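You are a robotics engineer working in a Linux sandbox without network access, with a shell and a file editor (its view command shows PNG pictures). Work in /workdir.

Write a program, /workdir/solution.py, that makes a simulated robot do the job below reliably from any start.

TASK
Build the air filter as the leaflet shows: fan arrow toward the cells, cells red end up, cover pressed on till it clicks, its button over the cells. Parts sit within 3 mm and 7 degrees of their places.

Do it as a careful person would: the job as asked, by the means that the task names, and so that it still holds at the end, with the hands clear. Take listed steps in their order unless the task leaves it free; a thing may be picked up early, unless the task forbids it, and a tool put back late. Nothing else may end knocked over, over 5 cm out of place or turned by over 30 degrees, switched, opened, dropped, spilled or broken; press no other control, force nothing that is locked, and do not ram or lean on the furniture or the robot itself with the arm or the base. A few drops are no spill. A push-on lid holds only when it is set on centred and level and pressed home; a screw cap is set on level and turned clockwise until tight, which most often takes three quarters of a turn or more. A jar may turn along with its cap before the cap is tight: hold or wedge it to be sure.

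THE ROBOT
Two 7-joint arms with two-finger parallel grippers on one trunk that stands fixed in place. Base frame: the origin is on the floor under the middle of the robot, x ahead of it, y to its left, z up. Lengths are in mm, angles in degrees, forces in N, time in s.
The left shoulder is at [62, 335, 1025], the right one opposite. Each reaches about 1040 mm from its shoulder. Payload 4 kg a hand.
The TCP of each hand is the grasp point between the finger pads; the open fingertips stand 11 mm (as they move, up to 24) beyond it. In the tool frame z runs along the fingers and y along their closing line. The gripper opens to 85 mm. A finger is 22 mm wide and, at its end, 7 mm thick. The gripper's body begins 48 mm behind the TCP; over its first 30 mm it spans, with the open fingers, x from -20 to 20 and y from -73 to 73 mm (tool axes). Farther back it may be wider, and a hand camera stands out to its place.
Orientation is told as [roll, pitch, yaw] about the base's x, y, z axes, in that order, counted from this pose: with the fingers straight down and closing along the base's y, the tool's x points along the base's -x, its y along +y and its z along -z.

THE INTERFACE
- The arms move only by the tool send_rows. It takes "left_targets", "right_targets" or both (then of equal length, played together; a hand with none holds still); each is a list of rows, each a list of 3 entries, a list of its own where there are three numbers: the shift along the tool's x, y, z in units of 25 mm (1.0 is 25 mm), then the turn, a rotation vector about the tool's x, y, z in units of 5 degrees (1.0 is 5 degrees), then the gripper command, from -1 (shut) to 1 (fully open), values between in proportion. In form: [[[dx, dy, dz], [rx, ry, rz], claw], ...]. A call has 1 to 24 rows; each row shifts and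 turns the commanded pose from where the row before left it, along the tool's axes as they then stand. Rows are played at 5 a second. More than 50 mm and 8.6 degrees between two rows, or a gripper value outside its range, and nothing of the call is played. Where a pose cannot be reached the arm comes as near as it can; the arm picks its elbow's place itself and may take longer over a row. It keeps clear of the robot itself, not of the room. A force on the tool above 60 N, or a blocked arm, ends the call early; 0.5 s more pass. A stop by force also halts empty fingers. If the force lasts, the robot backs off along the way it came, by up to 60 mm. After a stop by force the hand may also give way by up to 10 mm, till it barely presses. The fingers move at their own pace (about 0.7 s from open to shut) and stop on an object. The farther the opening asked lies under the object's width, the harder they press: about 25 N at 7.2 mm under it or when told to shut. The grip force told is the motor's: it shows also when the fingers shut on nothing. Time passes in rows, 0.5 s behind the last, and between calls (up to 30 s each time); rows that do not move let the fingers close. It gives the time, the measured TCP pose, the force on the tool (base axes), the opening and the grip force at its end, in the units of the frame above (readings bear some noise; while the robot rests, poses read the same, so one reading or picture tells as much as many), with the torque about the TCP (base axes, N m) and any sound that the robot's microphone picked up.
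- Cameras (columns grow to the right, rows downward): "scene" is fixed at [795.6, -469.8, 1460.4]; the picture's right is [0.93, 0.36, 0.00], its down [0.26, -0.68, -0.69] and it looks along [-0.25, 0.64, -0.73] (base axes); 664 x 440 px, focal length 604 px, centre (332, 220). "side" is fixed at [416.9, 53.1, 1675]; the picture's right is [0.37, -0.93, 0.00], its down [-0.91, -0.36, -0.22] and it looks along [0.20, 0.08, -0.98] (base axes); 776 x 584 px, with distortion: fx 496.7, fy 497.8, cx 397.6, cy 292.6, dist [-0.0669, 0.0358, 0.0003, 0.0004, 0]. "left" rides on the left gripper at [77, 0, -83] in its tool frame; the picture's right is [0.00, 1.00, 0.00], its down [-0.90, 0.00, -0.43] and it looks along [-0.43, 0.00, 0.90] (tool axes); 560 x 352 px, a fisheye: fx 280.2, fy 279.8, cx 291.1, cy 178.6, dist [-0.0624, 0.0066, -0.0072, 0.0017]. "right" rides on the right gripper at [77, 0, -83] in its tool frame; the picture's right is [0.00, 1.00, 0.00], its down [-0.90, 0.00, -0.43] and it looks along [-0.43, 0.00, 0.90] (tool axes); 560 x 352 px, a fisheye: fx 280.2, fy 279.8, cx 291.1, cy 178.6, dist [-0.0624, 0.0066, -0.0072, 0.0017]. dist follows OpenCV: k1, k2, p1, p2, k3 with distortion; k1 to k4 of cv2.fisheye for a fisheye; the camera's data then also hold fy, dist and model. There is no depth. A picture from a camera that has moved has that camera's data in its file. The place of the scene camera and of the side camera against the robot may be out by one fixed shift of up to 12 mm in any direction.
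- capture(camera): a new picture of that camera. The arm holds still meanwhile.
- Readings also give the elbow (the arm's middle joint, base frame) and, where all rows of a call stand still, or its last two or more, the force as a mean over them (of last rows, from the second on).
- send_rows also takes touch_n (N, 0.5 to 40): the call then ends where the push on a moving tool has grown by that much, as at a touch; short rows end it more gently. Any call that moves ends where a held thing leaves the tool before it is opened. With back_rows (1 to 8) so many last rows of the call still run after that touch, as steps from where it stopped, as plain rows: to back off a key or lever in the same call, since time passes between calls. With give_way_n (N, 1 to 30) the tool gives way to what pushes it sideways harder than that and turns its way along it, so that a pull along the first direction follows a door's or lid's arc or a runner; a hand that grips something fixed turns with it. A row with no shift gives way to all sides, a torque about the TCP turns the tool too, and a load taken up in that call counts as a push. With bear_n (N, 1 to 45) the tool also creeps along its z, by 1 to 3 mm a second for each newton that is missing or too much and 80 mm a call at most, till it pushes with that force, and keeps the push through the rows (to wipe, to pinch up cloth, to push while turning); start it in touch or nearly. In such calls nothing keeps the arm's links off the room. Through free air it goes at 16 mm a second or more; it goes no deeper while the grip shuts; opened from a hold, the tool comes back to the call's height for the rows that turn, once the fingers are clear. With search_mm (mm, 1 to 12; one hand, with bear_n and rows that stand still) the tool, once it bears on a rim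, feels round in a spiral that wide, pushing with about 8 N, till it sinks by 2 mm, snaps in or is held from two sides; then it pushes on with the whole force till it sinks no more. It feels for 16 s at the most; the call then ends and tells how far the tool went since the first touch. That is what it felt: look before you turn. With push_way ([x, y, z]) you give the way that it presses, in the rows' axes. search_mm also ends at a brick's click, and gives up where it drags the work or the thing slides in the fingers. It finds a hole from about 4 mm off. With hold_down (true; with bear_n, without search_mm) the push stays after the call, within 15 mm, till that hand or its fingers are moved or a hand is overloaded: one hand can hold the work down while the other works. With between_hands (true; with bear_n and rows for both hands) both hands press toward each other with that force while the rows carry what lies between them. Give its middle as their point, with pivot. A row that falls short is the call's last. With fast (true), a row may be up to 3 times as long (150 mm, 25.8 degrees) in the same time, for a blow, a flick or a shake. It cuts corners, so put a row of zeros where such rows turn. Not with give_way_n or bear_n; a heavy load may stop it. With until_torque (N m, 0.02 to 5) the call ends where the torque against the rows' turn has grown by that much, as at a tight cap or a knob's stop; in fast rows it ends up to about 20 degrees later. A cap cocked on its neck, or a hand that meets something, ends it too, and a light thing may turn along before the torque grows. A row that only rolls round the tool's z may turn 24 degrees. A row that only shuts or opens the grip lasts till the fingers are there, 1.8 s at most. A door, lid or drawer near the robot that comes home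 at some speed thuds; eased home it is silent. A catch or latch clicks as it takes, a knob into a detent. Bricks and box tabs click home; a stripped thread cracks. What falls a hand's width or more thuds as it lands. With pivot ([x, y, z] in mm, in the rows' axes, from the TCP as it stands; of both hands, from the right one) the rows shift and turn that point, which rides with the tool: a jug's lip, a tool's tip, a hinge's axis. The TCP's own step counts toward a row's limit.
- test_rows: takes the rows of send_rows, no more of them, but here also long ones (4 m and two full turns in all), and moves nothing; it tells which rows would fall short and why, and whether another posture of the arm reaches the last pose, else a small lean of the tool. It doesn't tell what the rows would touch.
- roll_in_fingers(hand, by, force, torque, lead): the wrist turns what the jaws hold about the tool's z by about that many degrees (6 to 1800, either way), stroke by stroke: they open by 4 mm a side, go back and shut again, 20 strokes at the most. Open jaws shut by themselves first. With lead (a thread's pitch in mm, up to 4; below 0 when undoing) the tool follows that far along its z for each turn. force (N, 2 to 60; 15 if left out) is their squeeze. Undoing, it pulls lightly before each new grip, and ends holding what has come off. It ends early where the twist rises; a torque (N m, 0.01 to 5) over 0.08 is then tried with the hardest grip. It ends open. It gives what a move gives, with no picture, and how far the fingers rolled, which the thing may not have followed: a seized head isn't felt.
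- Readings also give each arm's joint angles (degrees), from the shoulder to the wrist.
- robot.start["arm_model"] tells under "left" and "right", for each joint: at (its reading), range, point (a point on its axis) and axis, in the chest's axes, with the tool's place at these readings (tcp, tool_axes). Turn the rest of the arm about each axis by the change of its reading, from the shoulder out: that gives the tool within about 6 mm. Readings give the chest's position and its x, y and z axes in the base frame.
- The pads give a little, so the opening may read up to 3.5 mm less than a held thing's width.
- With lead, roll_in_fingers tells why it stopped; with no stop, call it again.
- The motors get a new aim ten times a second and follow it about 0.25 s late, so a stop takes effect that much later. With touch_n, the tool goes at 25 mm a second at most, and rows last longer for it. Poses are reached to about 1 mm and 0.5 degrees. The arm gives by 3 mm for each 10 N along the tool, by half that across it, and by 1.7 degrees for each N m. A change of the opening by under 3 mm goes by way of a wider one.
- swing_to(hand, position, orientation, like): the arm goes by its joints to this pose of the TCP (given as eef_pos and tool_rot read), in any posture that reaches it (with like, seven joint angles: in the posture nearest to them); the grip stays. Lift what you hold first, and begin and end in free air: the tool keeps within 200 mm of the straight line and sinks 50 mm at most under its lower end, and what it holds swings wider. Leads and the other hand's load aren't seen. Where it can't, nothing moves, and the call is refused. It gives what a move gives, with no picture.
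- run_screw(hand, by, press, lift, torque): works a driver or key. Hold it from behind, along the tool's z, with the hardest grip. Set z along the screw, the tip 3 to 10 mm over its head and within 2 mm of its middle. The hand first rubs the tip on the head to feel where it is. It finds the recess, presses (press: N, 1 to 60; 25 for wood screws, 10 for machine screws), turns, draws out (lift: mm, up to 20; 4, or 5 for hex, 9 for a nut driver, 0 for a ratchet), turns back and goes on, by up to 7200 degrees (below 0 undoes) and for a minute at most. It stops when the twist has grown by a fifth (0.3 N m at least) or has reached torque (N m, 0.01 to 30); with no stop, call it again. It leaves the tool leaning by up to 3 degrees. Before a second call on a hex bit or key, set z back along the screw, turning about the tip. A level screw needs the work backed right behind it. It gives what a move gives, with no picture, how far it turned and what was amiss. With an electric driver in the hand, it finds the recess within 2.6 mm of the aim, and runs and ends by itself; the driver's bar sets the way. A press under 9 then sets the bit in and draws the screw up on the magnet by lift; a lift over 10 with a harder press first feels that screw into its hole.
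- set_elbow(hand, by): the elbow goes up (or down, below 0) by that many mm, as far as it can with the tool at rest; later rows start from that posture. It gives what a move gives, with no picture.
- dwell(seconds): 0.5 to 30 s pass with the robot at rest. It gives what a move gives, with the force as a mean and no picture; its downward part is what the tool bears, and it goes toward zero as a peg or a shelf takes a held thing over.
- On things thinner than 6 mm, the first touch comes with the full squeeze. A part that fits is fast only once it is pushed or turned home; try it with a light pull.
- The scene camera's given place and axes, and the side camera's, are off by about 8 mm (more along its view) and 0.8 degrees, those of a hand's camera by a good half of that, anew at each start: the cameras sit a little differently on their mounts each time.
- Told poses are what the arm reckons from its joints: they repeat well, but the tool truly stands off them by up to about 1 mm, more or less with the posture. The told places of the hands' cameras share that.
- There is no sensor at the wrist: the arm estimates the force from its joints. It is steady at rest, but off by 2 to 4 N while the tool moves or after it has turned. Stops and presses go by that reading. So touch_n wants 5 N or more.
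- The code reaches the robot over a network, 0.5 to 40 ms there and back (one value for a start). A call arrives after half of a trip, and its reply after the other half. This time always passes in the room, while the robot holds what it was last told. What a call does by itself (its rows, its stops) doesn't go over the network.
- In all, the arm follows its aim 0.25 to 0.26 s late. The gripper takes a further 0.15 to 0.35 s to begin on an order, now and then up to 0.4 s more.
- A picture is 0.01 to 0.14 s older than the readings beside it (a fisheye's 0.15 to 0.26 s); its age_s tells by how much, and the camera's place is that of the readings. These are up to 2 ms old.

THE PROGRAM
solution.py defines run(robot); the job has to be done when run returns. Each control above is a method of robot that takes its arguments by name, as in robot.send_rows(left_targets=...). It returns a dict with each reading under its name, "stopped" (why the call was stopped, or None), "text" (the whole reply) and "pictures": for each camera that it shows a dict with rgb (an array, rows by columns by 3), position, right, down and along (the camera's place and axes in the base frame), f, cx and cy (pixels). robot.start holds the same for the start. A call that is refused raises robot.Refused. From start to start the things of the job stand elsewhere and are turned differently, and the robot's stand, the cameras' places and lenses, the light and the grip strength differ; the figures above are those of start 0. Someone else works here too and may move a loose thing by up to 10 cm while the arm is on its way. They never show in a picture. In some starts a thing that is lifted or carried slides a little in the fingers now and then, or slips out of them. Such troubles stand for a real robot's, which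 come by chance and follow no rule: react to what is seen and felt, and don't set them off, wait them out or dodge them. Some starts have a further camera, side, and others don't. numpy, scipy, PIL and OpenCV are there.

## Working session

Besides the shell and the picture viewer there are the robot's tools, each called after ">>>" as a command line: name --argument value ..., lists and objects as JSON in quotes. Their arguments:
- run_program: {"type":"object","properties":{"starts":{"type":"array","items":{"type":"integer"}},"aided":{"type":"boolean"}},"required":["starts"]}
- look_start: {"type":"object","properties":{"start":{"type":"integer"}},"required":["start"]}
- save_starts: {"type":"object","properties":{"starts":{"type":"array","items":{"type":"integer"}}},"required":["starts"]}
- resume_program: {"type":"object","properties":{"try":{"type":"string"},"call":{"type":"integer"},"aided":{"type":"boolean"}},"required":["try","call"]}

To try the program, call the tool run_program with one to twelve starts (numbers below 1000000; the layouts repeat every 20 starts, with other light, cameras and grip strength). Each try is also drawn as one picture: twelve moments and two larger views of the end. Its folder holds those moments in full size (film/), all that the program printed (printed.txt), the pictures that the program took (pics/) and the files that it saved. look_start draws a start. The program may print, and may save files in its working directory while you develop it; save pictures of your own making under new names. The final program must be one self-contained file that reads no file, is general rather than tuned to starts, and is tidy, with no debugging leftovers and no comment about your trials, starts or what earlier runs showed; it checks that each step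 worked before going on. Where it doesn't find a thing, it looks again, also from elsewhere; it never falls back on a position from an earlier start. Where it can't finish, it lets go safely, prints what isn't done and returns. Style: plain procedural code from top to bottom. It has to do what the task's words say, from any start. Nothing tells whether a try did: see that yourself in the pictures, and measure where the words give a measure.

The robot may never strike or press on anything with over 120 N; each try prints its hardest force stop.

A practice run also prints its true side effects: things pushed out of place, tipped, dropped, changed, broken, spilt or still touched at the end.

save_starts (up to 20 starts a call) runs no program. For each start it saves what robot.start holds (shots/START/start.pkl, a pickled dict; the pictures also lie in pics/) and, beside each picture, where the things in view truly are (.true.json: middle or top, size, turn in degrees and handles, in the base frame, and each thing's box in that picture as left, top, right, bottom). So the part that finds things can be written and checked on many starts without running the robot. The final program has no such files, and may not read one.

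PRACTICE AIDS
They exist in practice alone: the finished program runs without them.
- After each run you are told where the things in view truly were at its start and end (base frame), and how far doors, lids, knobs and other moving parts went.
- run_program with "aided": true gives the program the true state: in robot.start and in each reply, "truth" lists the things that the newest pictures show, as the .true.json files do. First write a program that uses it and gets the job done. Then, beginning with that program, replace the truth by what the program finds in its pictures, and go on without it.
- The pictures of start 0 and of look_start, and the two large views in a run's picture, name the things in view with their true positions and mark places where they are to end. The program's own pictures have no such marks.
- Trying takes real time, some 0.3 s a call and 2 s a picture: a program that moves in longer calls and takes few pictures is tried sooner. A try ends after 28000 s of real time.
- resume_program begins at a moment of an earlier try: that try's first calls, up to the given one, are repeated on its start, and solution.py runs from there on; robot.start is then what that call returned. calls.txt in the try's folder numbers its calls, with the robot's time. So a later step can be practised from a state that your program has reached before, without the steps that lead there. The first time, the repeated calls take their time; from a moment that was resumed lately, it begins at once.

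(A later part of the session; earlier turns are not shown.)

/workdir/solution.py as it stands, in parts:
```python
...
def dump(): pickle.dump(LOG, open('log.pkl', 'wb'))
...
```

View /workdir/v/a.png

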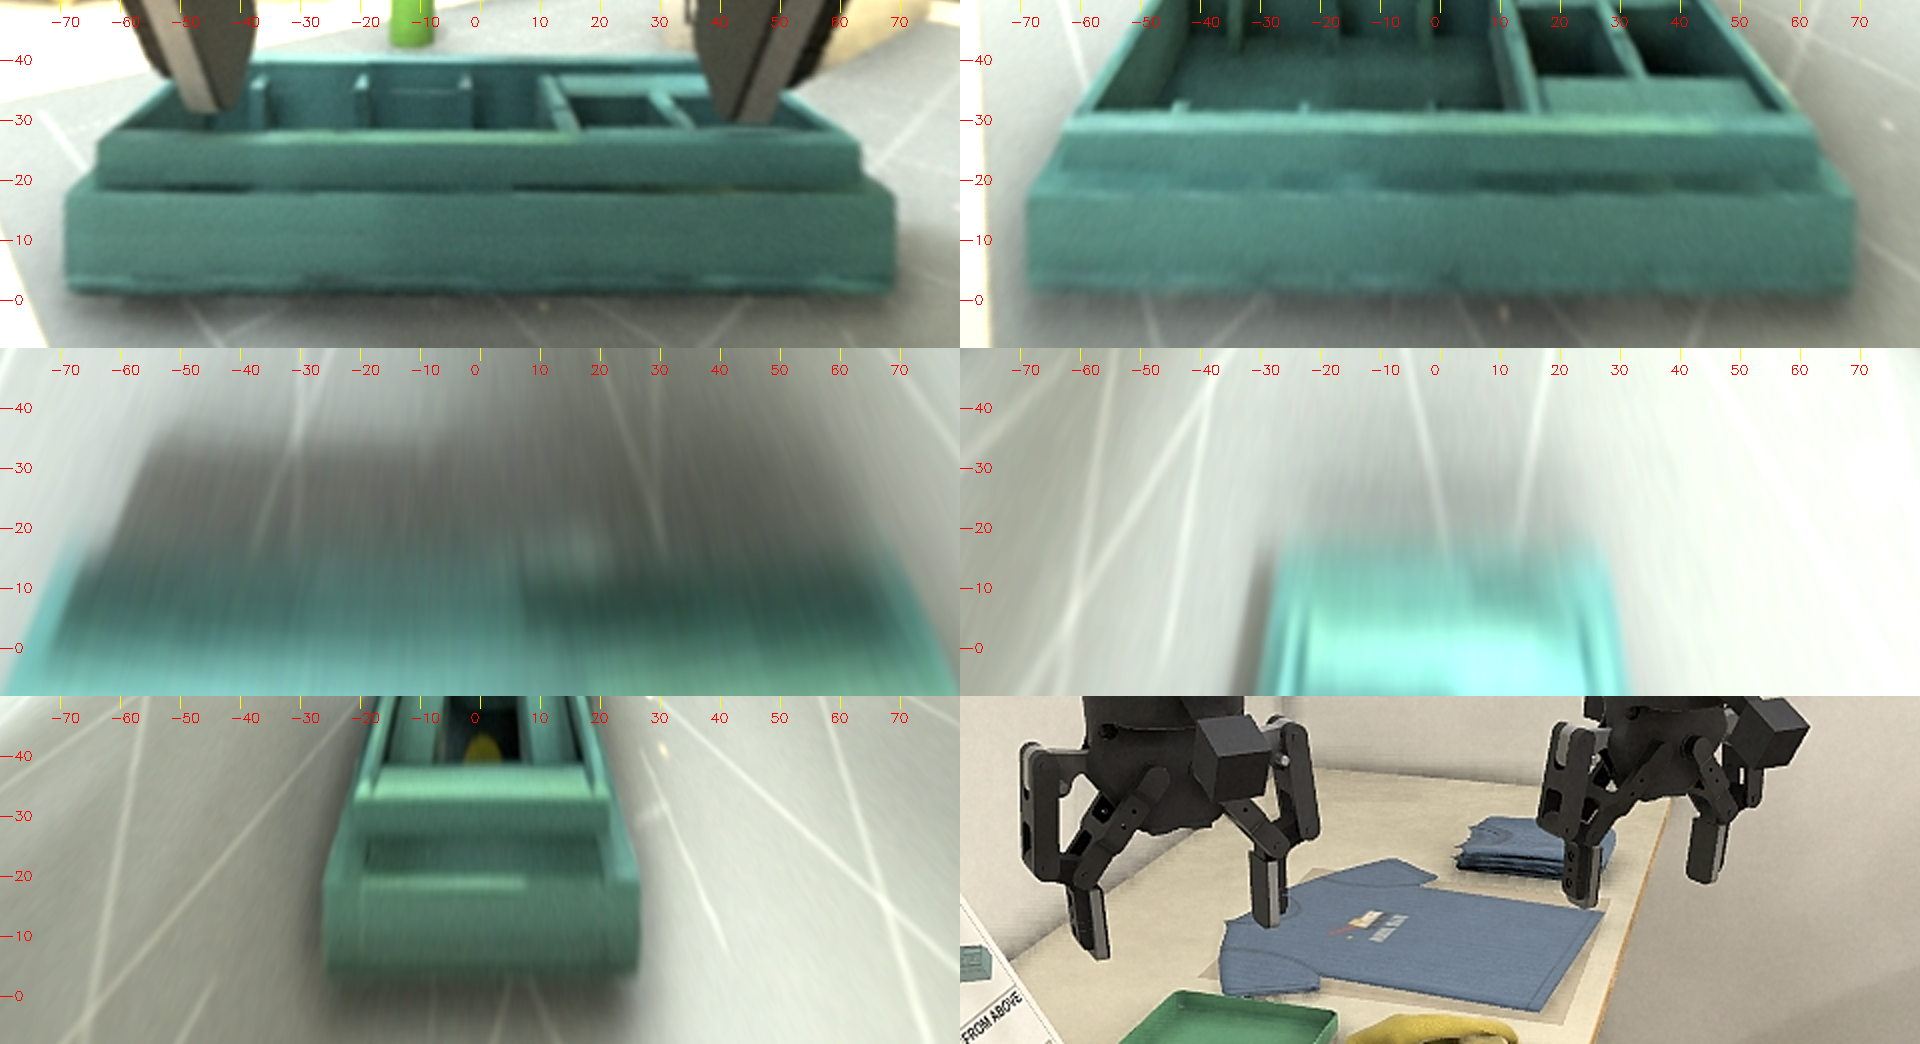

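```bash
cd /workdir; cat > dev/motion.py <<'EOF'
import itertools

import cv2
import numpy as np
from scipy.optimize import least_squares
from scipy.spatial.transform import Rotation

HANDS = ("left", "right")
SIZE = {"housing": (139, 54, 26), "dust filter": (12, 40, 40), "carbon block": (20, 40, 40),
        "fan": (15, 40, 40), "cell": (18, 18, 37), "cover": (139, 54, 31)}
STEPS = [("dust filter", (-56.0, 0, 10)), ("carbon block", (-36.3, 0, 10)), ("carbon block", (-12.6, 0, 10)),
         ("fan", (8.6, 0, 10)), ("cell", (30.0, 0, 8.5)), ("cell", (53.0, 0, 8.5)), ("cover", (0, 0, 20.5))]
UPPER_ARM, FOREARM, HAND_LENGTH, REACH = 420.8, 314.4, 309.5, 724.0
S = {}


def turn(axis, degrees):
    T = np.eye(4)
    T[:3, :3] = Rotation.from_euler(axis, degrees, degrees=True).as_matrix()
    return T


def shift(x, y, z):
    T = np.eye(4)
    T[:3, 3] = x, y, z
    return T


def apply(T, points):
    return np.asarray(points, float) @ T[:3, :3].T + T[:3, 3]


def rotation_vector(T):
    return Rotation.from_matrix(T[:3, :3]).as_rotvec(degrees=True)


def nudge(v):
    T = shift(*v[:3])
    T[:3, :3] = Rotation.from_rotvec(v[3:6], degrees=True).as_matrix()
    return T


def heading(T):
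    return np.degrees(np.arctan2(-T[0, 1], T[1, 1]))


def wrap(degrees):
    return (degrees + 180) % 360 - 180


def tool_at(position, yaw, lean=0.0):
    return shift(*position) @ turn("z", yaw) @ turn("y", lean + 180)


inv = np.linalg.inv


def note(reply):
    S["readings"].update(reply)
    if "sound" in reply["text"]:
        S["heard"] += " ".join(line for line in reply["text"].splitlines() if "sound" in line)
    return reply


def tool(hand):
    r = S["readings"]
    return shift(*r[hand + "_eef_pos"]) @ turn("xyz", r[hand + "_tool_rot"]) @ turn("y", 180)


def posture(hand, T):
    """Shoulder-to-wrist distance, wrist bend and wrist twist (0 to 360) with the elbow on top."""
    arm = T[:3, 3] - HAND_LENGTH * T[:3, 2] - S["shoulder"][hand]
    reach = np.linalg.norm(arm)
    along = arm / reach
    up = np.array([0, 0, 1.0]) - along * along[2]
    cosine = np.clip((reach ** 2 + FOREARM ** 2 - UPPER_ARM ** 2) / (2 * reach * FOREARM), -1, 1)
    forearm = cosine * along - np.sqrt(1 - cosine ** 2) * up / np.linalg.norm(up)
    hinge = np.cross(forearm, T[:3, 2])
    twist = np.degrees(np.arctan2(hinge @ T[:3, 0], hinge @ T[:3, 1])) % 360
    return reach, np.degrees(np.arccos(np.clip(forearm @ T[:3, 2], -1, 1))), twist


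def in_reach(hand, T, slack=0.0):
    reach, bend, twist = posture(hand, T)
    return 270 < reach < REACH + slack and 18 - slack < bend < 110 + slack / 2 and abs(twist - 180) < 164 + slack


def pulled_in(hand, T, reach=REACH):
    """The pose moved level toward the shoulder as far as it takes to reach it."""
    arm = T[:3, 3] - HAND_LENGTH * T[:3, 2] - S["shoulder"][hand]
    level = np.hypot(*arm[:2])
    excess = max(0.0, level - np.sqrt(reach ** 2 - arm[2] ** 2))
    return shift(*(-excess * arm[:2] / level), 0) @ T


def between(A, B, swing, step):
    """Poses from A to B that turn by swing degrees about the vertical."""
    rest = rotation_vector(inv(A) @ turn("z", -swing) @ B)
    way = B[:3, 3] - A[:3, 3]
    count = int(max(1, np.ceil(np.linalg.norm(way) / step), np.ceil((abs(swing) + np.linalg.norm(rest)) / 8)))
    poses = []
    for t in np.arange(1, count + 1) / count:
        T = turn("z", swing * t) @ A @ nudge(np.r_[0, 0, 0, rest * t])
        T[:3, 3] = A[:3, 3] + way * t
        poses.append(T)
    return poses


def play(hand, poses, **options):
    """Sends the hand through the poses; False if a call was stopped."""
    for first in range(0, len(poses), 24):
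        rows = []
        for T in poses[first:first + 24]:
            step = inv(S["aim"][hand]) @ T
            rows.append([(step[:3, 3] / 25).round(5).tolist(), (rotation_vector(step) / 5).round(5).tolist(), S["claw"][hand]])
            S["aim"][hand] = T
        reply = note(S["robot"].send_rows(**{hand + "_targets": rows}, **options))
        if reply["stopped"] or "out of reach" in reply["text"] or "bear_n" in options:
            S["aim"][hand] = tool(hand)
            return False
    return True


def move(hand, T, step=30.0, rest=0, **options):
    A = S["aim"][hand]
    return play(hand, between(A, T, wrap(heading(T) - heading(A)), step) + [T] * rest, **options)


def travel(hand, T, rest=3):
    """Moves through free air, turning the way round that the wrist allows."""
    A = S["aim"][hand]
    twist = 180 + S["readings"][hand + "_joint angles"][6] * (1 if hand == "left" else -1)
    bearing = [np.degrees(np.arctan2(*(P[:3, 3] - S["shoulder"][hand])[1::-1])) for P in (A, T)]
    swing = twist - posture(hand, T)[2] + bearing[1] - bearing[0]
    swing += wrap(heading(T) - heading(A) - swing)
    if abs(swing) < 40:
        poses = between(A, T, swing, 35)
    else:
        B, C = (pulled_in(hand, tool_at(P[:3, 3], heading(P)), REACH - 25) for P in (A, T))
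        poses = between(A, B, 0, 35) + between(B, C, swing, 35) + between(C, T, 0, 35)
    return play(hand, poses + [T] * rest)


def set_opening(hand, width):
    S["claw"][hand] = float(np.clip(width / 42.5 - 1, -1, 1))
    play(hand, [S["aim"][hand]])
    return S["readings"][hand + "_width"]


def settle(hand, T, point, tolerance=0.35):
    """Corrects the aim until that point of the tool stands where it would with the tool at T."""
    for _ in range(6):
        miss = apply(T, point) - apply(tool(hand), point)
        if np.hypot(*miss[:2]) < tolerance:
            break
        move(hand, shift(*(0.8 * miss)) @ S["aim"][hand], rest=1)
    return np.hypot(*(apply(T, point) - apply(tool(hand), point))[:2])


def fingertip(opening):
    return np.interp(opening, [19, 41, 56, 70, 85], [24.2, 22.7, 20.2, 16.5, 11.2])


def gripper_points(opening):
    tip, half = fingertip(opening), opening / 2
    points = [(x, side * (half + out), tip - back) for side in (-1, 1) for x in (-11, -4, 4, 11)
              for back in range(0, 40, 6) for out in (0, 7 + back / 5)]
    points += [(x, side * y, z) for side in (-1, 1) for x in (-18, 18)
               for y, z in ((half + 26, tip - 44), (half + 8, tip - 44), (73, -50), (73, -78), (0, -48), (25, -48))]
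    points += [(46 * np.cos(a), 46 * np.sin(a), z) for a in np.arange(12) * np.pi / 6 for z in (-85, -130, -200)]
    points += [(x, y, z) for y in (-22, 22) for x, z in ((58, -88), (98, -72), (115, -108))]
    return np.array(points, float)


def clearance(points, parts):
    """Least distance from the points to the parts."""
    least = np.inf
    for part in parts:
        local, half = np.abs(apply(inv(part["pose"]), points)), np.array(SIZE[part["kind"]]) / 2
        if part["kind"] == "cell":
            local, half = np.c_[np.hypot(local[:, 0], local[:, 1]), local[:, 2]], half[1:]
        out = local - half
        least = min(least, (np.linalg.norm(np.maximum(out, 0), axis=1) + np.minimum(out.max(1), 0)).min())
    return least


def start_up(robot):
    S.update(robot=robot, readings=dict(robot.start), heard="", claw={hand: 1.0 for hand in HANDS})
    chest, axes = np.array(robot.start["chest position"]), np.array(robot.start["chest axes"])
    S["shoulder"] = {hand: chest + np.array(robot.start["arm_model"][hand]["point"][1]) @ axes for hand in HANDS}
    S["aim"] = {hand: tool(hand) for hand in HANDS}


def facing(hand, position, twist, lean=0.0):
    """A tool pose at that position, with about that wrist twist."""
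    arm = np.asarray(position) - S["shoulder"][hand]
    return tool_at(position, np.degrees(np.arctan2(arm[1], arm[0])) - twist, lean)


def park(hand):
    twist = np.clip(posture(hand, S["aim"][hand])[2], 40, 320)
    spot = S["shoulder"][hand] * (1, 1.2, 1) + (330, 0, -15)
    if np.linalg.norm(spot - S["aim"][hand][:3, 3]) > 20:
        travel(hand, facing(hand, spot, twist), rest=0)
EOF
cat > dev/aided.py <<'EOF'

import pickle
LOG = []
NAMES = {'filter housing':'housing','dust filter':'dust filter','carbon block':'carbon block','filter fan':'fan','battery cell':'cell','filter cover':'cover'}
def snap(hand, tag):
    r = S['robot'].capture(camera=hand)
    p = dict(r['pictures'][hand]); p.update(tag=tag, hand=hand, truth=r['truth'], tool=tool(hand), opening=S['readings'][hand+'_width'])
    LOG.append(p)
    return [dict(kind=NAMES[t['name']], pose=shift(*t['centre'])@turn('z', t['yaw']), tilt=t['tilt']) for t in r['truth'] if t['name'] in NAMES]
def near(parts, part):
    c = [p for p in parts if p['kind'] == part['kind']]
    if c:
        q = min(c, key=lambda p: np.linalg.norm(p['pose'][:3,3]-part['pose'][:3,3]))
        if np.linalg.norm(q['pose'][:3,3]-part['pose'][:3,3]) > 2: print('MOVED', part['kind'], q['pose'][:3,3]-part['pose'][:3,3], q['tilt'])
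        if np.linalg.norm(q['pose'][:3,3]-part['pose'][:3,3]) < 120: part['pose'] = q['pose']
def plan(part, target, others, placed):
    kind = part['kind']; size = SIZE[kind]; w = size[1]
    best = None
    for hand, lean, flip in itertools.product(HANDS, (0,-6,6,-12,12,-18,18,-24,24,-30,30), (0,180)):
      for spin in {'cell': range(0,360,20), 'fan': (0,), 'cover': (0,)}.get(kind, (0,180)):
        for dx in (0,-3,3,-6,6):
            depth = {'cell': 12.5, 'cover': 22}.get(kind, 14.5) - 11*abs(np.sin(np.radians(lean)))
            G = tool_at((dx, 0, size[2]/2-depth), flip, lean) @ shift(0,0,-fingertip(w))
            A = part['pose'] @ turn('z', spin) @ G; B = target @ G
            if not all(in_reach(hand, shift(0,0,z)@T) for T in (A,B) for z in (0,70)): continue
            c0 = clearance(apply(A, gripper_points(w+14)), others); c1 = min(clearance(apply(B, gripper_points(w+o)), placed) for o in (0, 8))
            if c0 < 2 or c1 < 1.2: continue
            cost = abs(lean) + abs(dx) + 2*max(0, 10-c0) + 4*max(0, 2.5-c1) + sum(max(0, abs(posture(hand,T)[2]-180)-130)/5 + max(0, posture(hand,T)[0]-690)/8 for T in (A,B)) + 2*(hand != S.get('hand'))
            if best is None or cost < best[0]: best = (cost, hand, spin, G, lean, dx, flip)
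    return best
def use(hand):
    if S.get('hand') != hand:
        other = HANDS[hand == 'left']
        T = S['aim'][other]
        if T[2,3] < 850: move(other, shift(0,0,850-T[2,3])@T)
        park(other)
    S['hand'] = hand
def show(tag, hand):
    r = S['readings']
    print('  ', tag, np.round(tool(hand)[:3,3],1), r[hand+'_force'], 'w', r[hand+'_width'], r[hand+'_gripper_force'], r[hand+'_joint angles'], (r['stopped'] or '')[:150], [l for l in r['text'].splitlines() if not l.startswith(('left_','right_','chest','t:','left joints','right joints', 'stopped'))])
def run(robot):
    try: run2(robot)
    finally: pickle.dump(LOG, open('log.pkl','wb'))
def run2(robot):
    start_up(robot)
    parts = [dict(kind=NAMES[t['name']], pose=shift(*t['centre'])@turn('z', t['yaw'])) for t in robot.start['truth'] if t['name'] in NAMES]
    mid = np.mean([p['pose'][:3,3] for p in parts], 0)
    for hand in HANDS:
        use(hand); s = 1 if hand == 'left' else -1
        for tw in (30, 130, 230, 330):
            travel(hand, facing(hand, (560, 20+110*s, 960), tw)); snap(hand, 'survey')
        spot = pulled_in(hand, tool_at((*mid[:2], 815), 0), 640)[:3,3]
        for tw, lean in ((320,-20),(230,0),(180,20),(130,0),(40,0)):
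            travel(hand, facing(hand, spot, tw, lean)); snap(hand, 'calib'); show('calib', hand)
    housing = [p for p in parts if p['kind']=='housing'][0]
    loose = [p for p in parts if p is not housing]; placed = []
    for kind, slot in STEPS:
        opts = []
        for part in loose:
            if part['kind'] != kind: continue
            b = plan(part, housing['pose']@shift(*slot), [p for p in parts if p is not part], placed+[housing])
            if b: opts.append((b, part))
        if not opts: print('NO PLAN', kind); continue
        (cost, hand, spin, G, lean, dx, flip), part = min(opts, key=lambda o: o[0][0])
        print(kind, hand, 'cost %.1f'%cost, spin, lean, dx, flip)
        use(hand); w = SIZE[kind][1]
        S['claw'][hand] = 1.0
        A = part['pose'] @ turn('z', spin) @ G
        travel(hand, shift(0,0,70)@A); near(snap(hand, 'hover '+kind), part); show('hover', hand)
        A = part['pose'] @ turn('z', spin) @ G
        S['claw'][hand] = (w+14)/42.5-1
        move(hand, shift(0,0,25)@A, rest=3); near(snap(hand, 'near '+kind), part)
        A = part['pose'] @ turn('z', spin) @ G
        move(hand, shift(0,0,25)@A)
        move(hand, A, step=5, touch_n=8); e = settle(hand, A, (0,0,20)); show('down %.2f'%e, hand)
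        set_opening(hand, w-9); play(hand, [S['aim'][hand]]*2); show('grip', hand)
        snap(hand, 'grip '+kind)
        move(hand, shift(0,0,70)@A, step=15, rest=2); show('lift', hand); snap(hand, 'lift '+kind)
        B = housing['pose']@shift(*slot)@G
        C = shift(0,0,70)@housing['pose']@shift(0,0,slot[2])@G
        travel(hand, pulled_in(hand, C)); show('carry', hand); near(snap(hand, 'over '+kind), housing)
        B = housing['pose']@shift(*slot)@G
        up = 29 if kind != 'cover' else 28
        move(hand, shift(0,0,50)@B); move(hand, shift(0,0,up)@B, rest=2)
        pt = apply(inv(G), (0,0,-SIZE[kind][2]/2))
        e = settle(hand, shift(0,0,up)@B, pt); play(hand, [S['aim'][hand]]*2); show('above %.2f'%e, hand); snap(hand, 'above '+kind)
        move(hand, shift(0,0,-up-4)@S['aim'][hand], step=2, touch_n=7); show('in: left %.1f'%(tool(hand)[2,3]-B[2,3]), hand)
        if tool(hand)[2,3]-B[2,3] > 3:
            play(hand, [S['aim'][hand]]*2, bear_n=8, search_mm=4, push_way=(inv(tool(hand))[:3,:3]@[0,0,-1]).tolist()); show('search: left %.1f'%(tool(hand)[2,3]-B[2,3]), hand)
        if kind == 'cover':
            play(hand, [S['aim'][hand]]*8, bear_n=25, push_way=(inv(tool(hand))[:3,:3]@[0,0,-1]).tolist()); show('press: left %.1f'%(tool(hand)[2,3]-B[2,3]), hand)
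        snap(hand, 'in '+kind)
        set_opening(hand, w+8)
        move(hand, shift(0,0,60)@S['aim'][hand], step=12, rest=3)
        seen = snap(hand, 'after '+kind); near(seen, housing)
        part['pose'] = housing['pose']@shift(*slot); near(seen, part)
        print('   rel', np.round((inv(housing['pose'])@part['pose'])[:3,3],1))
        loose = [p for p in loose if p is not part]; placed.append(part)
    use(HANDS[S['hand']=='left'])
EOF
cat dev/motion.py dev/aided.py > solution.py
```

```text
(no output)
```

>>> run_program --starts '[0]' --aided true

```text
start 0: the program ran to its end; ended at 335 s after 235 calls; force stops 0; side effects: none; picture: runs/004_start0/film.png
truly, at the start (base frame, mm): filter housing middle [629.0, -50.0, 743.0], turned 87.0 degrees; dust filter middle [495.0, 34.0, 750.0], turned -68.0 degrees; carbon block middle [471.0, 149.0, 750.0], turned 122.0 degrees; carbon block middle [740.0, 211.0, 750.0], turned 177.0 degrees; filter fan middle [670.0, 233.0, 750.0], turned 97.0 degrees; battery cell middle [609.0, 80.0, 748.0], turned 91.0 degrees; battery cell middle [750.0, -74.0, 748.0], turned -125.0 degrees; filter cover middle [781.0, 93.0, 745.0], turned -133.0 degrees; air filter leaflet middle [854.0, 303.0, 863.0], turned -45.0 degrees; yellow cloth middle [846.0, -246.0, 747.0], its own corners [[797.0, -245.0, 731.0], [872.0, -301.0, 731.0], [927.0, -258.0, 731.0], [819.0, -123.0, 731.0]], 27% lying open
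truly, at the end (base frame, mm): filter housing middle [631.0, -50.0, 743.0], turned 87.0 degrees; dust filter middle [628.0, -107.0, 754.0], turned 87.0 degrees; carbon block middle [629.0, -87.0, 754.0], turned 86.0 degrees; carbon block middle [630.0, -63.0, 754.0], turned 87.0 degrees; filter fan middle [631.0, -42.0, 754.0], turned 87.0 degrees; battery cell middle [633.0, -20.0, 752.0], turned 88.0 degrees; battery cell middle [633.0, 3.0, 752.0], turned -52.0 degrees; filter cover middle [781.0, 93.0, 745.0], turned -133.0 degrees
p [669.4 236.1 777.9] [-0.4, 1.2, 2.4] w 40.0 19.7 [3.2, 57.3, -11.7, 65.9, 11.9, 57.6, 67.0]  []
   lift [669.2 236.  849.1] [-2.0, 0.3, -0.2] w 40.0 19.6 [3.0, 52.2, -12.6, 62.6, 11.1, 66.1, 67.7]  []
   carry [629.9 -47.  851.8] [-0.7, 2.1, -0.1] w 40.0 19.8 [29.7, 63.5, -13.4, 37.2, 12.2, 80.2, 55.3]  []
   above 0.14 [631.6 -38.5 809.9] [-0.3, -0.8, 1.7] w 40.0 19.7 [28.7, 64.9, -13.3, 42.0, 12.5, 74.0, 55.3]  []
   in: left 0.6 [631.7 -38.5 781.9] [-1.9, 1.1, -0.5] w 40.0 19.8 [28.6, 66.7, -13.1, 43.3, 12.7, 71.0, 55.1] stopped in row 17 (left hand): the force on the tool changed by as much as was asked; the commanded pose now lies on the row's line, as far along as t []
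   rel [ 8.   0.4 11. ]
cell left cost 4.0 0 0 0 0
   hover [608.7  80.  848. ] [-2.7, 2.0, -2.1] w 85.1 0.0 [18.0, 50.6, -13.8, 66.4, 12.0, 64.1, 57.1]  []
   down 0.63 [608.5  79.5 778. ] [1.0, 1.7, 0.4] w 31.7 0.2 [18.3, 55.9, -12.9, 69.4, 13.1, 56.1, 55.9]  []
   grip [608.2  79.6 779.2] [0.7, 2.1, 0.4] w 17.9 19.0 [18.3, 55.8, -12.9, 69.4, 13.0, 56.2, 55.9]  []
   lift [607.6  79.7 848.8] [-0.6, 1.8, -0.2] w 17.9 17.6 [18.0, 50.6, -13.9, 66.3, 12.1, 64.4, 56.7]  []
   carry [630.3 -49.8 851.9] [0.4, 0.9, -0.1] w 17.9 18.7 [29.9, 64.1, -13.7, 35.9, 12.4, 80.9, 54.7]  []
   above 0.26 [632.3 -20.2 810.4] [0.6, 0.8, 0.5] w 17.9 18.2 [26.8, 63.4, -13.7, 45.5, 12.8, 72.3, 55.7]  []
   in: left 1.3 [632.9 -20.2 783. ] [-2.6, 2.0, 4.6] w 17.9 19.0 [26.8, 65.3, -13.5, 46.6, 13.0, 69.4, 55.5]  []
   rel [30.1 -0.4  9. ]
cell right cost 14.1 140 6 0 180
   hover [747.4 -71.6 841.6] [0.3, -1.1, 0.1] w 85.1 0.0 [20.8, 68.8, 0.2, 26.3, 0.4, 79.6, -4.8]  []
   down 0.63 [747.6 -74.  779.2] [0.6, 0.0, 0.9] w 32.0 0.1 [20.6, 70.9, 0.1, 32.9, 0.5, 70.5, -4.7]  []
   grip [747.6 -74.  779.3] [0.6, 0.1, 0.8] w 17.9 17.5 [20.6, 70.9, 0.1, 32.9, 0.5, 70.5, -4.7]  []
   lift [747.  -72.2 841.4] [1.8, 0.2, -0.6] w 17.9 17.4 [20.7, 68.1, 0.2, 27.7, 0.4, 78.5, -4.8]  []
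   carry [630.  -51.7 846.3] [3.1, -0.1, -1.6] w 17.9 17.3 [15.7, 54.2, -17.7, 60.3, 10.1, 64.9, 57.7]  []
   above 0.26 [6.335e+02 4.000e-01 8.107e+02] [2.5, 0.5, -1.6] w 17.9 17.4 [20.9, 59.9, -16.9, 54.4, 10.5, 64.3, 54.4]  []
   in: left 0.7 [6.339e+02 2.000e-01 7.834e+02] [0.2, -1.9, 0.9] w 17.9 16.9 [20.9, 61.9, -16.6, 55.5, 10.9, 61.4, 54.4] stopped in row 17 (right hand): the force on the tool changed by as much as was asked; the commanded pose now lies on the row's line, as far along as  []
   rel [53.   0.8  9. ]
NO PLAN cover
```

```bash
cd /workdir; cut -c1-210 runs/004_start0/printed.txt | sed -n 1,45p; cat > dev/sheet.py <<'EOF'
import sys, pickle, numpy as np, cv2
def sheet(ims, name, cols, sc=1.0, labels=None):
    sub=[cv2.resize(i,None,fx=sc,fy=sc,interpolation=cv2.INTER_CUBIC) for i in ims]
    if labels:
        for s,l in zip(sub,labels): cv2.putText(s,str(l),(5,16),0,0.55,(255,0,255),2)
    while len(sub)%cols: sub.append(np.zeros_like(sub[0]))
    cv2.imwrite(name,np.vstack([np.hstack(sub[i:i+cols]) for i in range(0,len(sub),cols)])[:,:,::-1])
if __name__=='__main__':
    L=pickle.load(open(sys.argv[1]+'/log.pkl','rb'))
    idx=[i for i,p in enumerate(L) if any(p['tag'].startswith(k) or str(i)==k for k in sys.argv[4:])]
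    sheet([L[i]['rgb'] for i in idx],'v/a.png',int(sys.argv[2]),float(sys.argv[3]),[f"{i} {L[i]['tag']}" for i in idx])
EOF
python3 dev/sheet.py runs/004_start0 4 0.85 over above survey
```

```text
   calib [642.6  85.4 815.4] [0.4, 1.7, 1.5] w 85.1 0.1 [15.9, 51.0, -25.2, 80.9, 48.9, 47.2, 100.1]  []
   calib [642.8  85.8 815.3] [-2.8, 3.5, 2.2] w 85.1 0.1 [15.7, 57.4, -16.8, 59.0, 15.6, 65.7, 41.8]  []
   calib [643.3  84.7 815.3] [-4.4, 4.2, 1.0] w 85.1 0.2 [14.2, 46.2, -14.1, 88.0, 21.3, 27.8, -16.3]  []
   calib [642.9  84.9 815.2] [-2.7, 3.9, 2.5] w 85.1 0.1 [24.2, 55.8, 3.7, 59.8, -3.5, 64.4, -47.2]  []
   calib [643.1  84.6 815.2] [-2.0, 2.6, 2.2] w 85.1 0.0 [33.1, 57.1, 24.3, 60.4, -22.0, 66.5, -126.8]  []
   calib [571.9  33.6 815.6] [-1.4, 0.2, 0.4] w 85.1 0.0 [32.5, 47.6, 7.6, 82.5, -31.6, 40.7, -109.9]  []
   calib [572.4  33.8 815.7] [-3.5, 0.2, 0.8] w 85.1 0.0 [35.4, 55.4, 0.3, 60.7, -0.3, 63.9, -49.5]  []
   calib [572.7  33.3 815.6] [-2.5, -0.4, 0.7] w 85.1 0.1 [24.6, 46.4, -17.7, 88.5, 26.6, 28.7, -20.6]  []
   calib [572.8  33.2 815.3] [-1.8, 1.0, 0.9] w 85.1 0.0 [25.4, 57.8, -23.2, 60.1, 21.4, 65.9, 38.2]  []
   calib [572.3  33.4 815.4] [0.5, 0.1, 0.3] w 85.1 0.0 [18.9, 61.7, -41.1, 60.1, 37.9, 70.0, 119.4]  []
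dust filter right cost 0.0 0 0 0 0
   hover [495.3  34.  848.8] [-1.3, -0.5, 1.0] w 85.1 0.0 [24.7, 49.0, -29.6, 75.4, 25.2, 62.0, 54.7]  []
   down 0.32 [495.1  34.3 777.8] [-0.3, -0.7, 2.5] w 54.4 0.1 [25.8, 54.5, -27.0, 78.5, 27.7, 53.5, 52.2]  []
   grip [495.1  34.3 778. ] [0.3, -0.5, 2.7] w 40.0 24.8 [25.8, 54.4, -27.0, 78.5, 27.6, 53.5, 52.2]  []
   lift [495.1  34.4 849.2] [1.0, 0.1, 1.4] w 40.0 24.4 [24.9, 48.9, -29.2, 75.3, 24.9, 62.0, 54.3]  []
   carry [629.7 -50.  851.9] [1.7, 0.3, 2.5] w 40.0 23.7 [34.4, 54.7, 20.1, 57.0, -17.3, 70.9, -109.4]  []
   above 0.33 [ 626.5 -105.9  809.9] [0.7, -0.2, 0.3] w 40.0 24.4 [30.6, 54.0, 19.4, 67.3, -17.8, 61.6, -103.1]  []
   in: left 15.9 [ 626.2 -106.5  797.2] [0.0, 1.4, -0.3] w 40.0 24.8 [30.5, 54.9, 19.2, 67.9, -18.0, 60.2, -102.9] stopped in row 10 (right hand): the force on the tool changed by as much as was asked; the comm
   search: left 0.6 [ 626.9 -106.2  781.9] [-1.9, 3.2, 10.0] w 40.0 24.4 [30.4, 56.1, 19.1, 68.5, -18.8, 58.1, -102.5]  ['the right tool went since the first touch: [0.5, -0.1, -0.2]']
   rel [-57.1   0.   11. ]
carbon block right cost 0.0 0 0 0 0
   hover [470.1 146.1 841.7] [0.6, 0.1, 1.4] w 84.8 0.1 [54.7, 54.1, 12.9, 59.1, -11.2, 68.3, -100.6]  []
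   down 0.31 [470.8 149.3 779. ] [1.8, 1.2, 0.8] w 54.1 0.1 [54.7, 58.9, 12.4, 61.1, -12.0, 61.6, -100.2]  []
   grip [470.8 148.9 779.1] [0.8, 1.4, 0.1] w 40.0 19.4 [54.7, 58.8, 12.4, 61.2, -12.0, 61.4, -100.1]  []
   lift [470.3 145.9 841.4] [-0.4, 0.9, 0.5] w 40.0 20.4 [54.7, 54.1, 13.0, 59.1, -11.3, 68.3, -100.5]  []
   carry [629.6 -51.8 845.7] [-0.8, 2.5, -1.1] w 40.0 20.2 [34.4, 55.0, 20.4, 57.7, -17.5, 70.1, -109.0]  []
   above 0.79 [628.7 -85.6 810.1] [-0.7, 2.3, -1.4] w 40.0 20.5 [32.2, 55.2, 19.8, 64.4, -18.0, 63.3, -105.0]  []
   in: left 21.7 [628.1 -86.1 803. ] [1.9, -0.7, 0.1] w 40.0 20.2 [32.2, 55.7, 19.7, 64.8, -18.1, 62.4, -104.9] stopped in row 7 (right hand): the force on the tool changed by as much as was asked; the commande
   search: left 1.6 [628.5 -86.7 782.9] [1.0, -0.6, 9.1] w 40.0 20.2 [32.2, 57.1, 19.7, 65.9, -19.0, 59.8, -105.3]  ['the right tool went since the first touch: [0.0, -0.6, -0.1]']
   rel [-37.   -0.9  11. ]
carbon block left cost 2.9 0 0 0 0
   hover [739.9 209.8 848.9] [-2.1, 4.4, 2.3] w 85.1 0.1 [10.7, 64.4, 2.9, 34.5, -2.6, 81.2, -6.2]  []
   down 0.45 [740.1 211.4 777.9] [0.1, -1.8, -0.1] w 54.4 0.0 [10.6, 67.9, 2.7, 39.6, -2.6, 72.3, -5.7]  []
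   grip [740.1 211.4 778. ] [0.4, -1.7, -0.1] w 40.0 24.3 [10.6, 67.9, 2.7, 39.7, -2.6, 72.3, -5.7]  []
   lift [739.3 210.6 848.8] [0.5, -0.7, 0.9] w 40.0 24.7 [10.6, 64.1, 2.8, 35.0, -2.5, 80.8, -5.9]  []
   carry [629.  -50.4 851.2] [0.4, -1.4, -1.0] w 40.0 24.8 [30.2, 63.6, -12.7, 37.1, 11.5, 80.0, 54.9]  []
   above 0.17 [629.3 -62.5 810.4] [1.1, -2.0, 0.2] w 40.0 24.2 [31.1, 67.0, -12.4, 36.9, 11.7, 76.7, 54.1]  []
   in: left 1.0 [630.  -63.1 782.3] [-1.4, 0.5, 3.6] w 40.0 25.0 [31.1, 68.9, -12.2, 38.0, 11.8, 73.8, 54.0]  []
   rel [-13.    0.3  11. ]
fan left cost 3.0 0 0 3 0
   hover [668.9 236.3 849. ] [-1.0, 0.2, 0.1] w 84.8 0.0 [3.1, 52.1, -12.4, 62.7, 10.9, 66.0, 67.8]  []
   down 0.22 [669.4 236.1 777.7] [-0.6, 0.8, 1.7] w 54.1 0.0 [3.2, 57.3, -11.7, 65.9, 11.8, 57.7, 67.0]  []
   grip [669.4 236.1 777.9] [-0.4, 1.2, 2.4] w 40.0 19.7 [3.2, 57.3, -11.7, 65.9, 11.9, 57.6, 67.0]  []
   lift [669.2 236.  849.1] [-2.0, 0.3, -0.2] w 40.0 19.6 [3.0, 52.2, -12.6, 62.6, 11.1, 66.1, 67.7]  []
   carry [629.9 -47.  851.8] [-0.7, 2.1, -0.1] w 40.0 19.8 [29.7, 63.5, -13.4, 37.2, 12.2, 80.2, 55.3]  []
```

View /workdir/v/a.png

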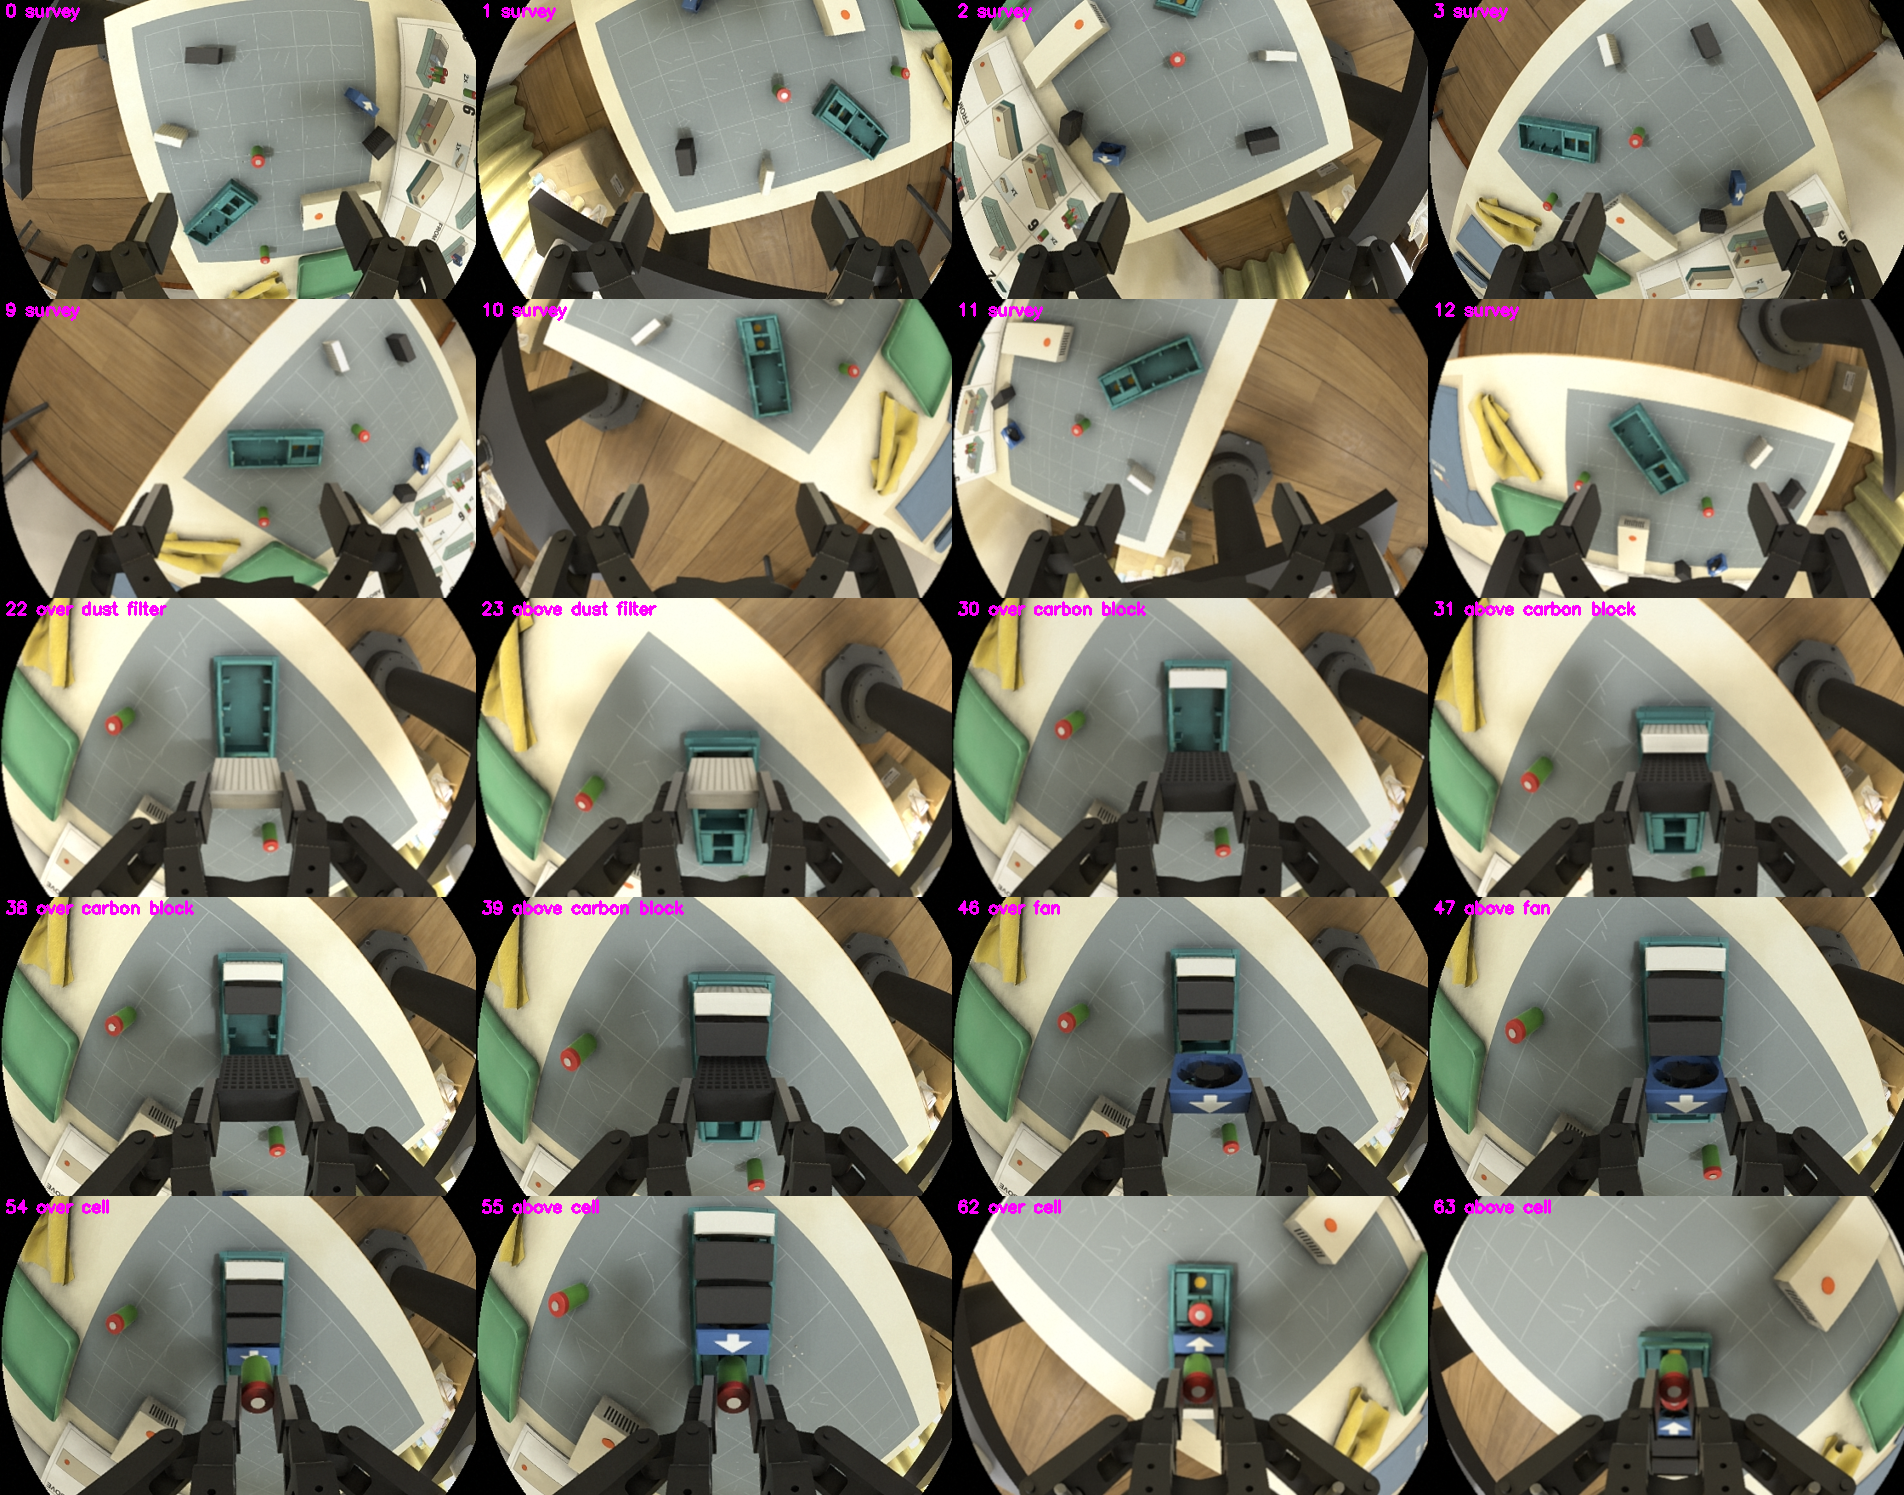

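```bash
cd /workdir; python3 - <<'EOF'
s=open('dev/motion.py').read()
s=s.replace('''(-56.0, 0, 10)), ("carbon block", (-36.3, 0, 10)), ("carbon block", (-12.6, 0, 10)),''','''(-56.5, 0, 11)), ("carbon block", (-36.6, 0, 11)), ("carbon block", (-12.8, 0, 11)),''').replace('(8.6, 0, 10)), ("cell", (30.0, 0, 8.5)), ("cell", (53.0, 0, 8.5))','(8.4, 0, 11)), ("cell", (30.0, 0, 9.5)), ("cell", (53.0, 0, 9.5))')
open('dev/motion.py','w').write(s)
s=open('dev/aided.py').read()
s=s.replace("'cover': 22}","'cover': 20}").replace("for o in (0, 8))\n","for o in (0, 8)) if kind != 'cover' else 9\n")
s=s.replace("        C = shift(0,0,70)@housing['pose']@shift(0,0,slot[2])@G\n","        C = shift(0,0,70)@housing['pose']@shift(0,0,slot[2])@G\n        if kind == 'cover':\n            side = 1 if (inv(housing['pose'])@np.r_[S['shoulder'][hand],1])[1] > 0 else -1\n            C = shift(0,0,70)@housing['pose']@shift(0,65*side,slot[2])@G\n")
s=s.replace("move(hand, shift(0,0,50)@B); move","move(hand, shift(0,0,60)@B); move").replace("up = 29 if kind != 'cover' else 28","up = 28")
s=s.replace("    for hand in HANDS:\n        use(hand); s =","    for hand in HANDS:\n        use(hand); s =")
s=s.replace("travel(hand, facing(hand, (560, 20+110*s, 960), tw)); snap(hand, 'survey')","travel(hand, facing(hand, (590, 20+90*s, 960), tw))\n            for q in snap(hand, 'survey'):\n                pass")
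open('dev/aided.py','w').write(s)
EOF
cat dev/motion.py dev/aided.py > solution.py
```

```text
(no output)
```

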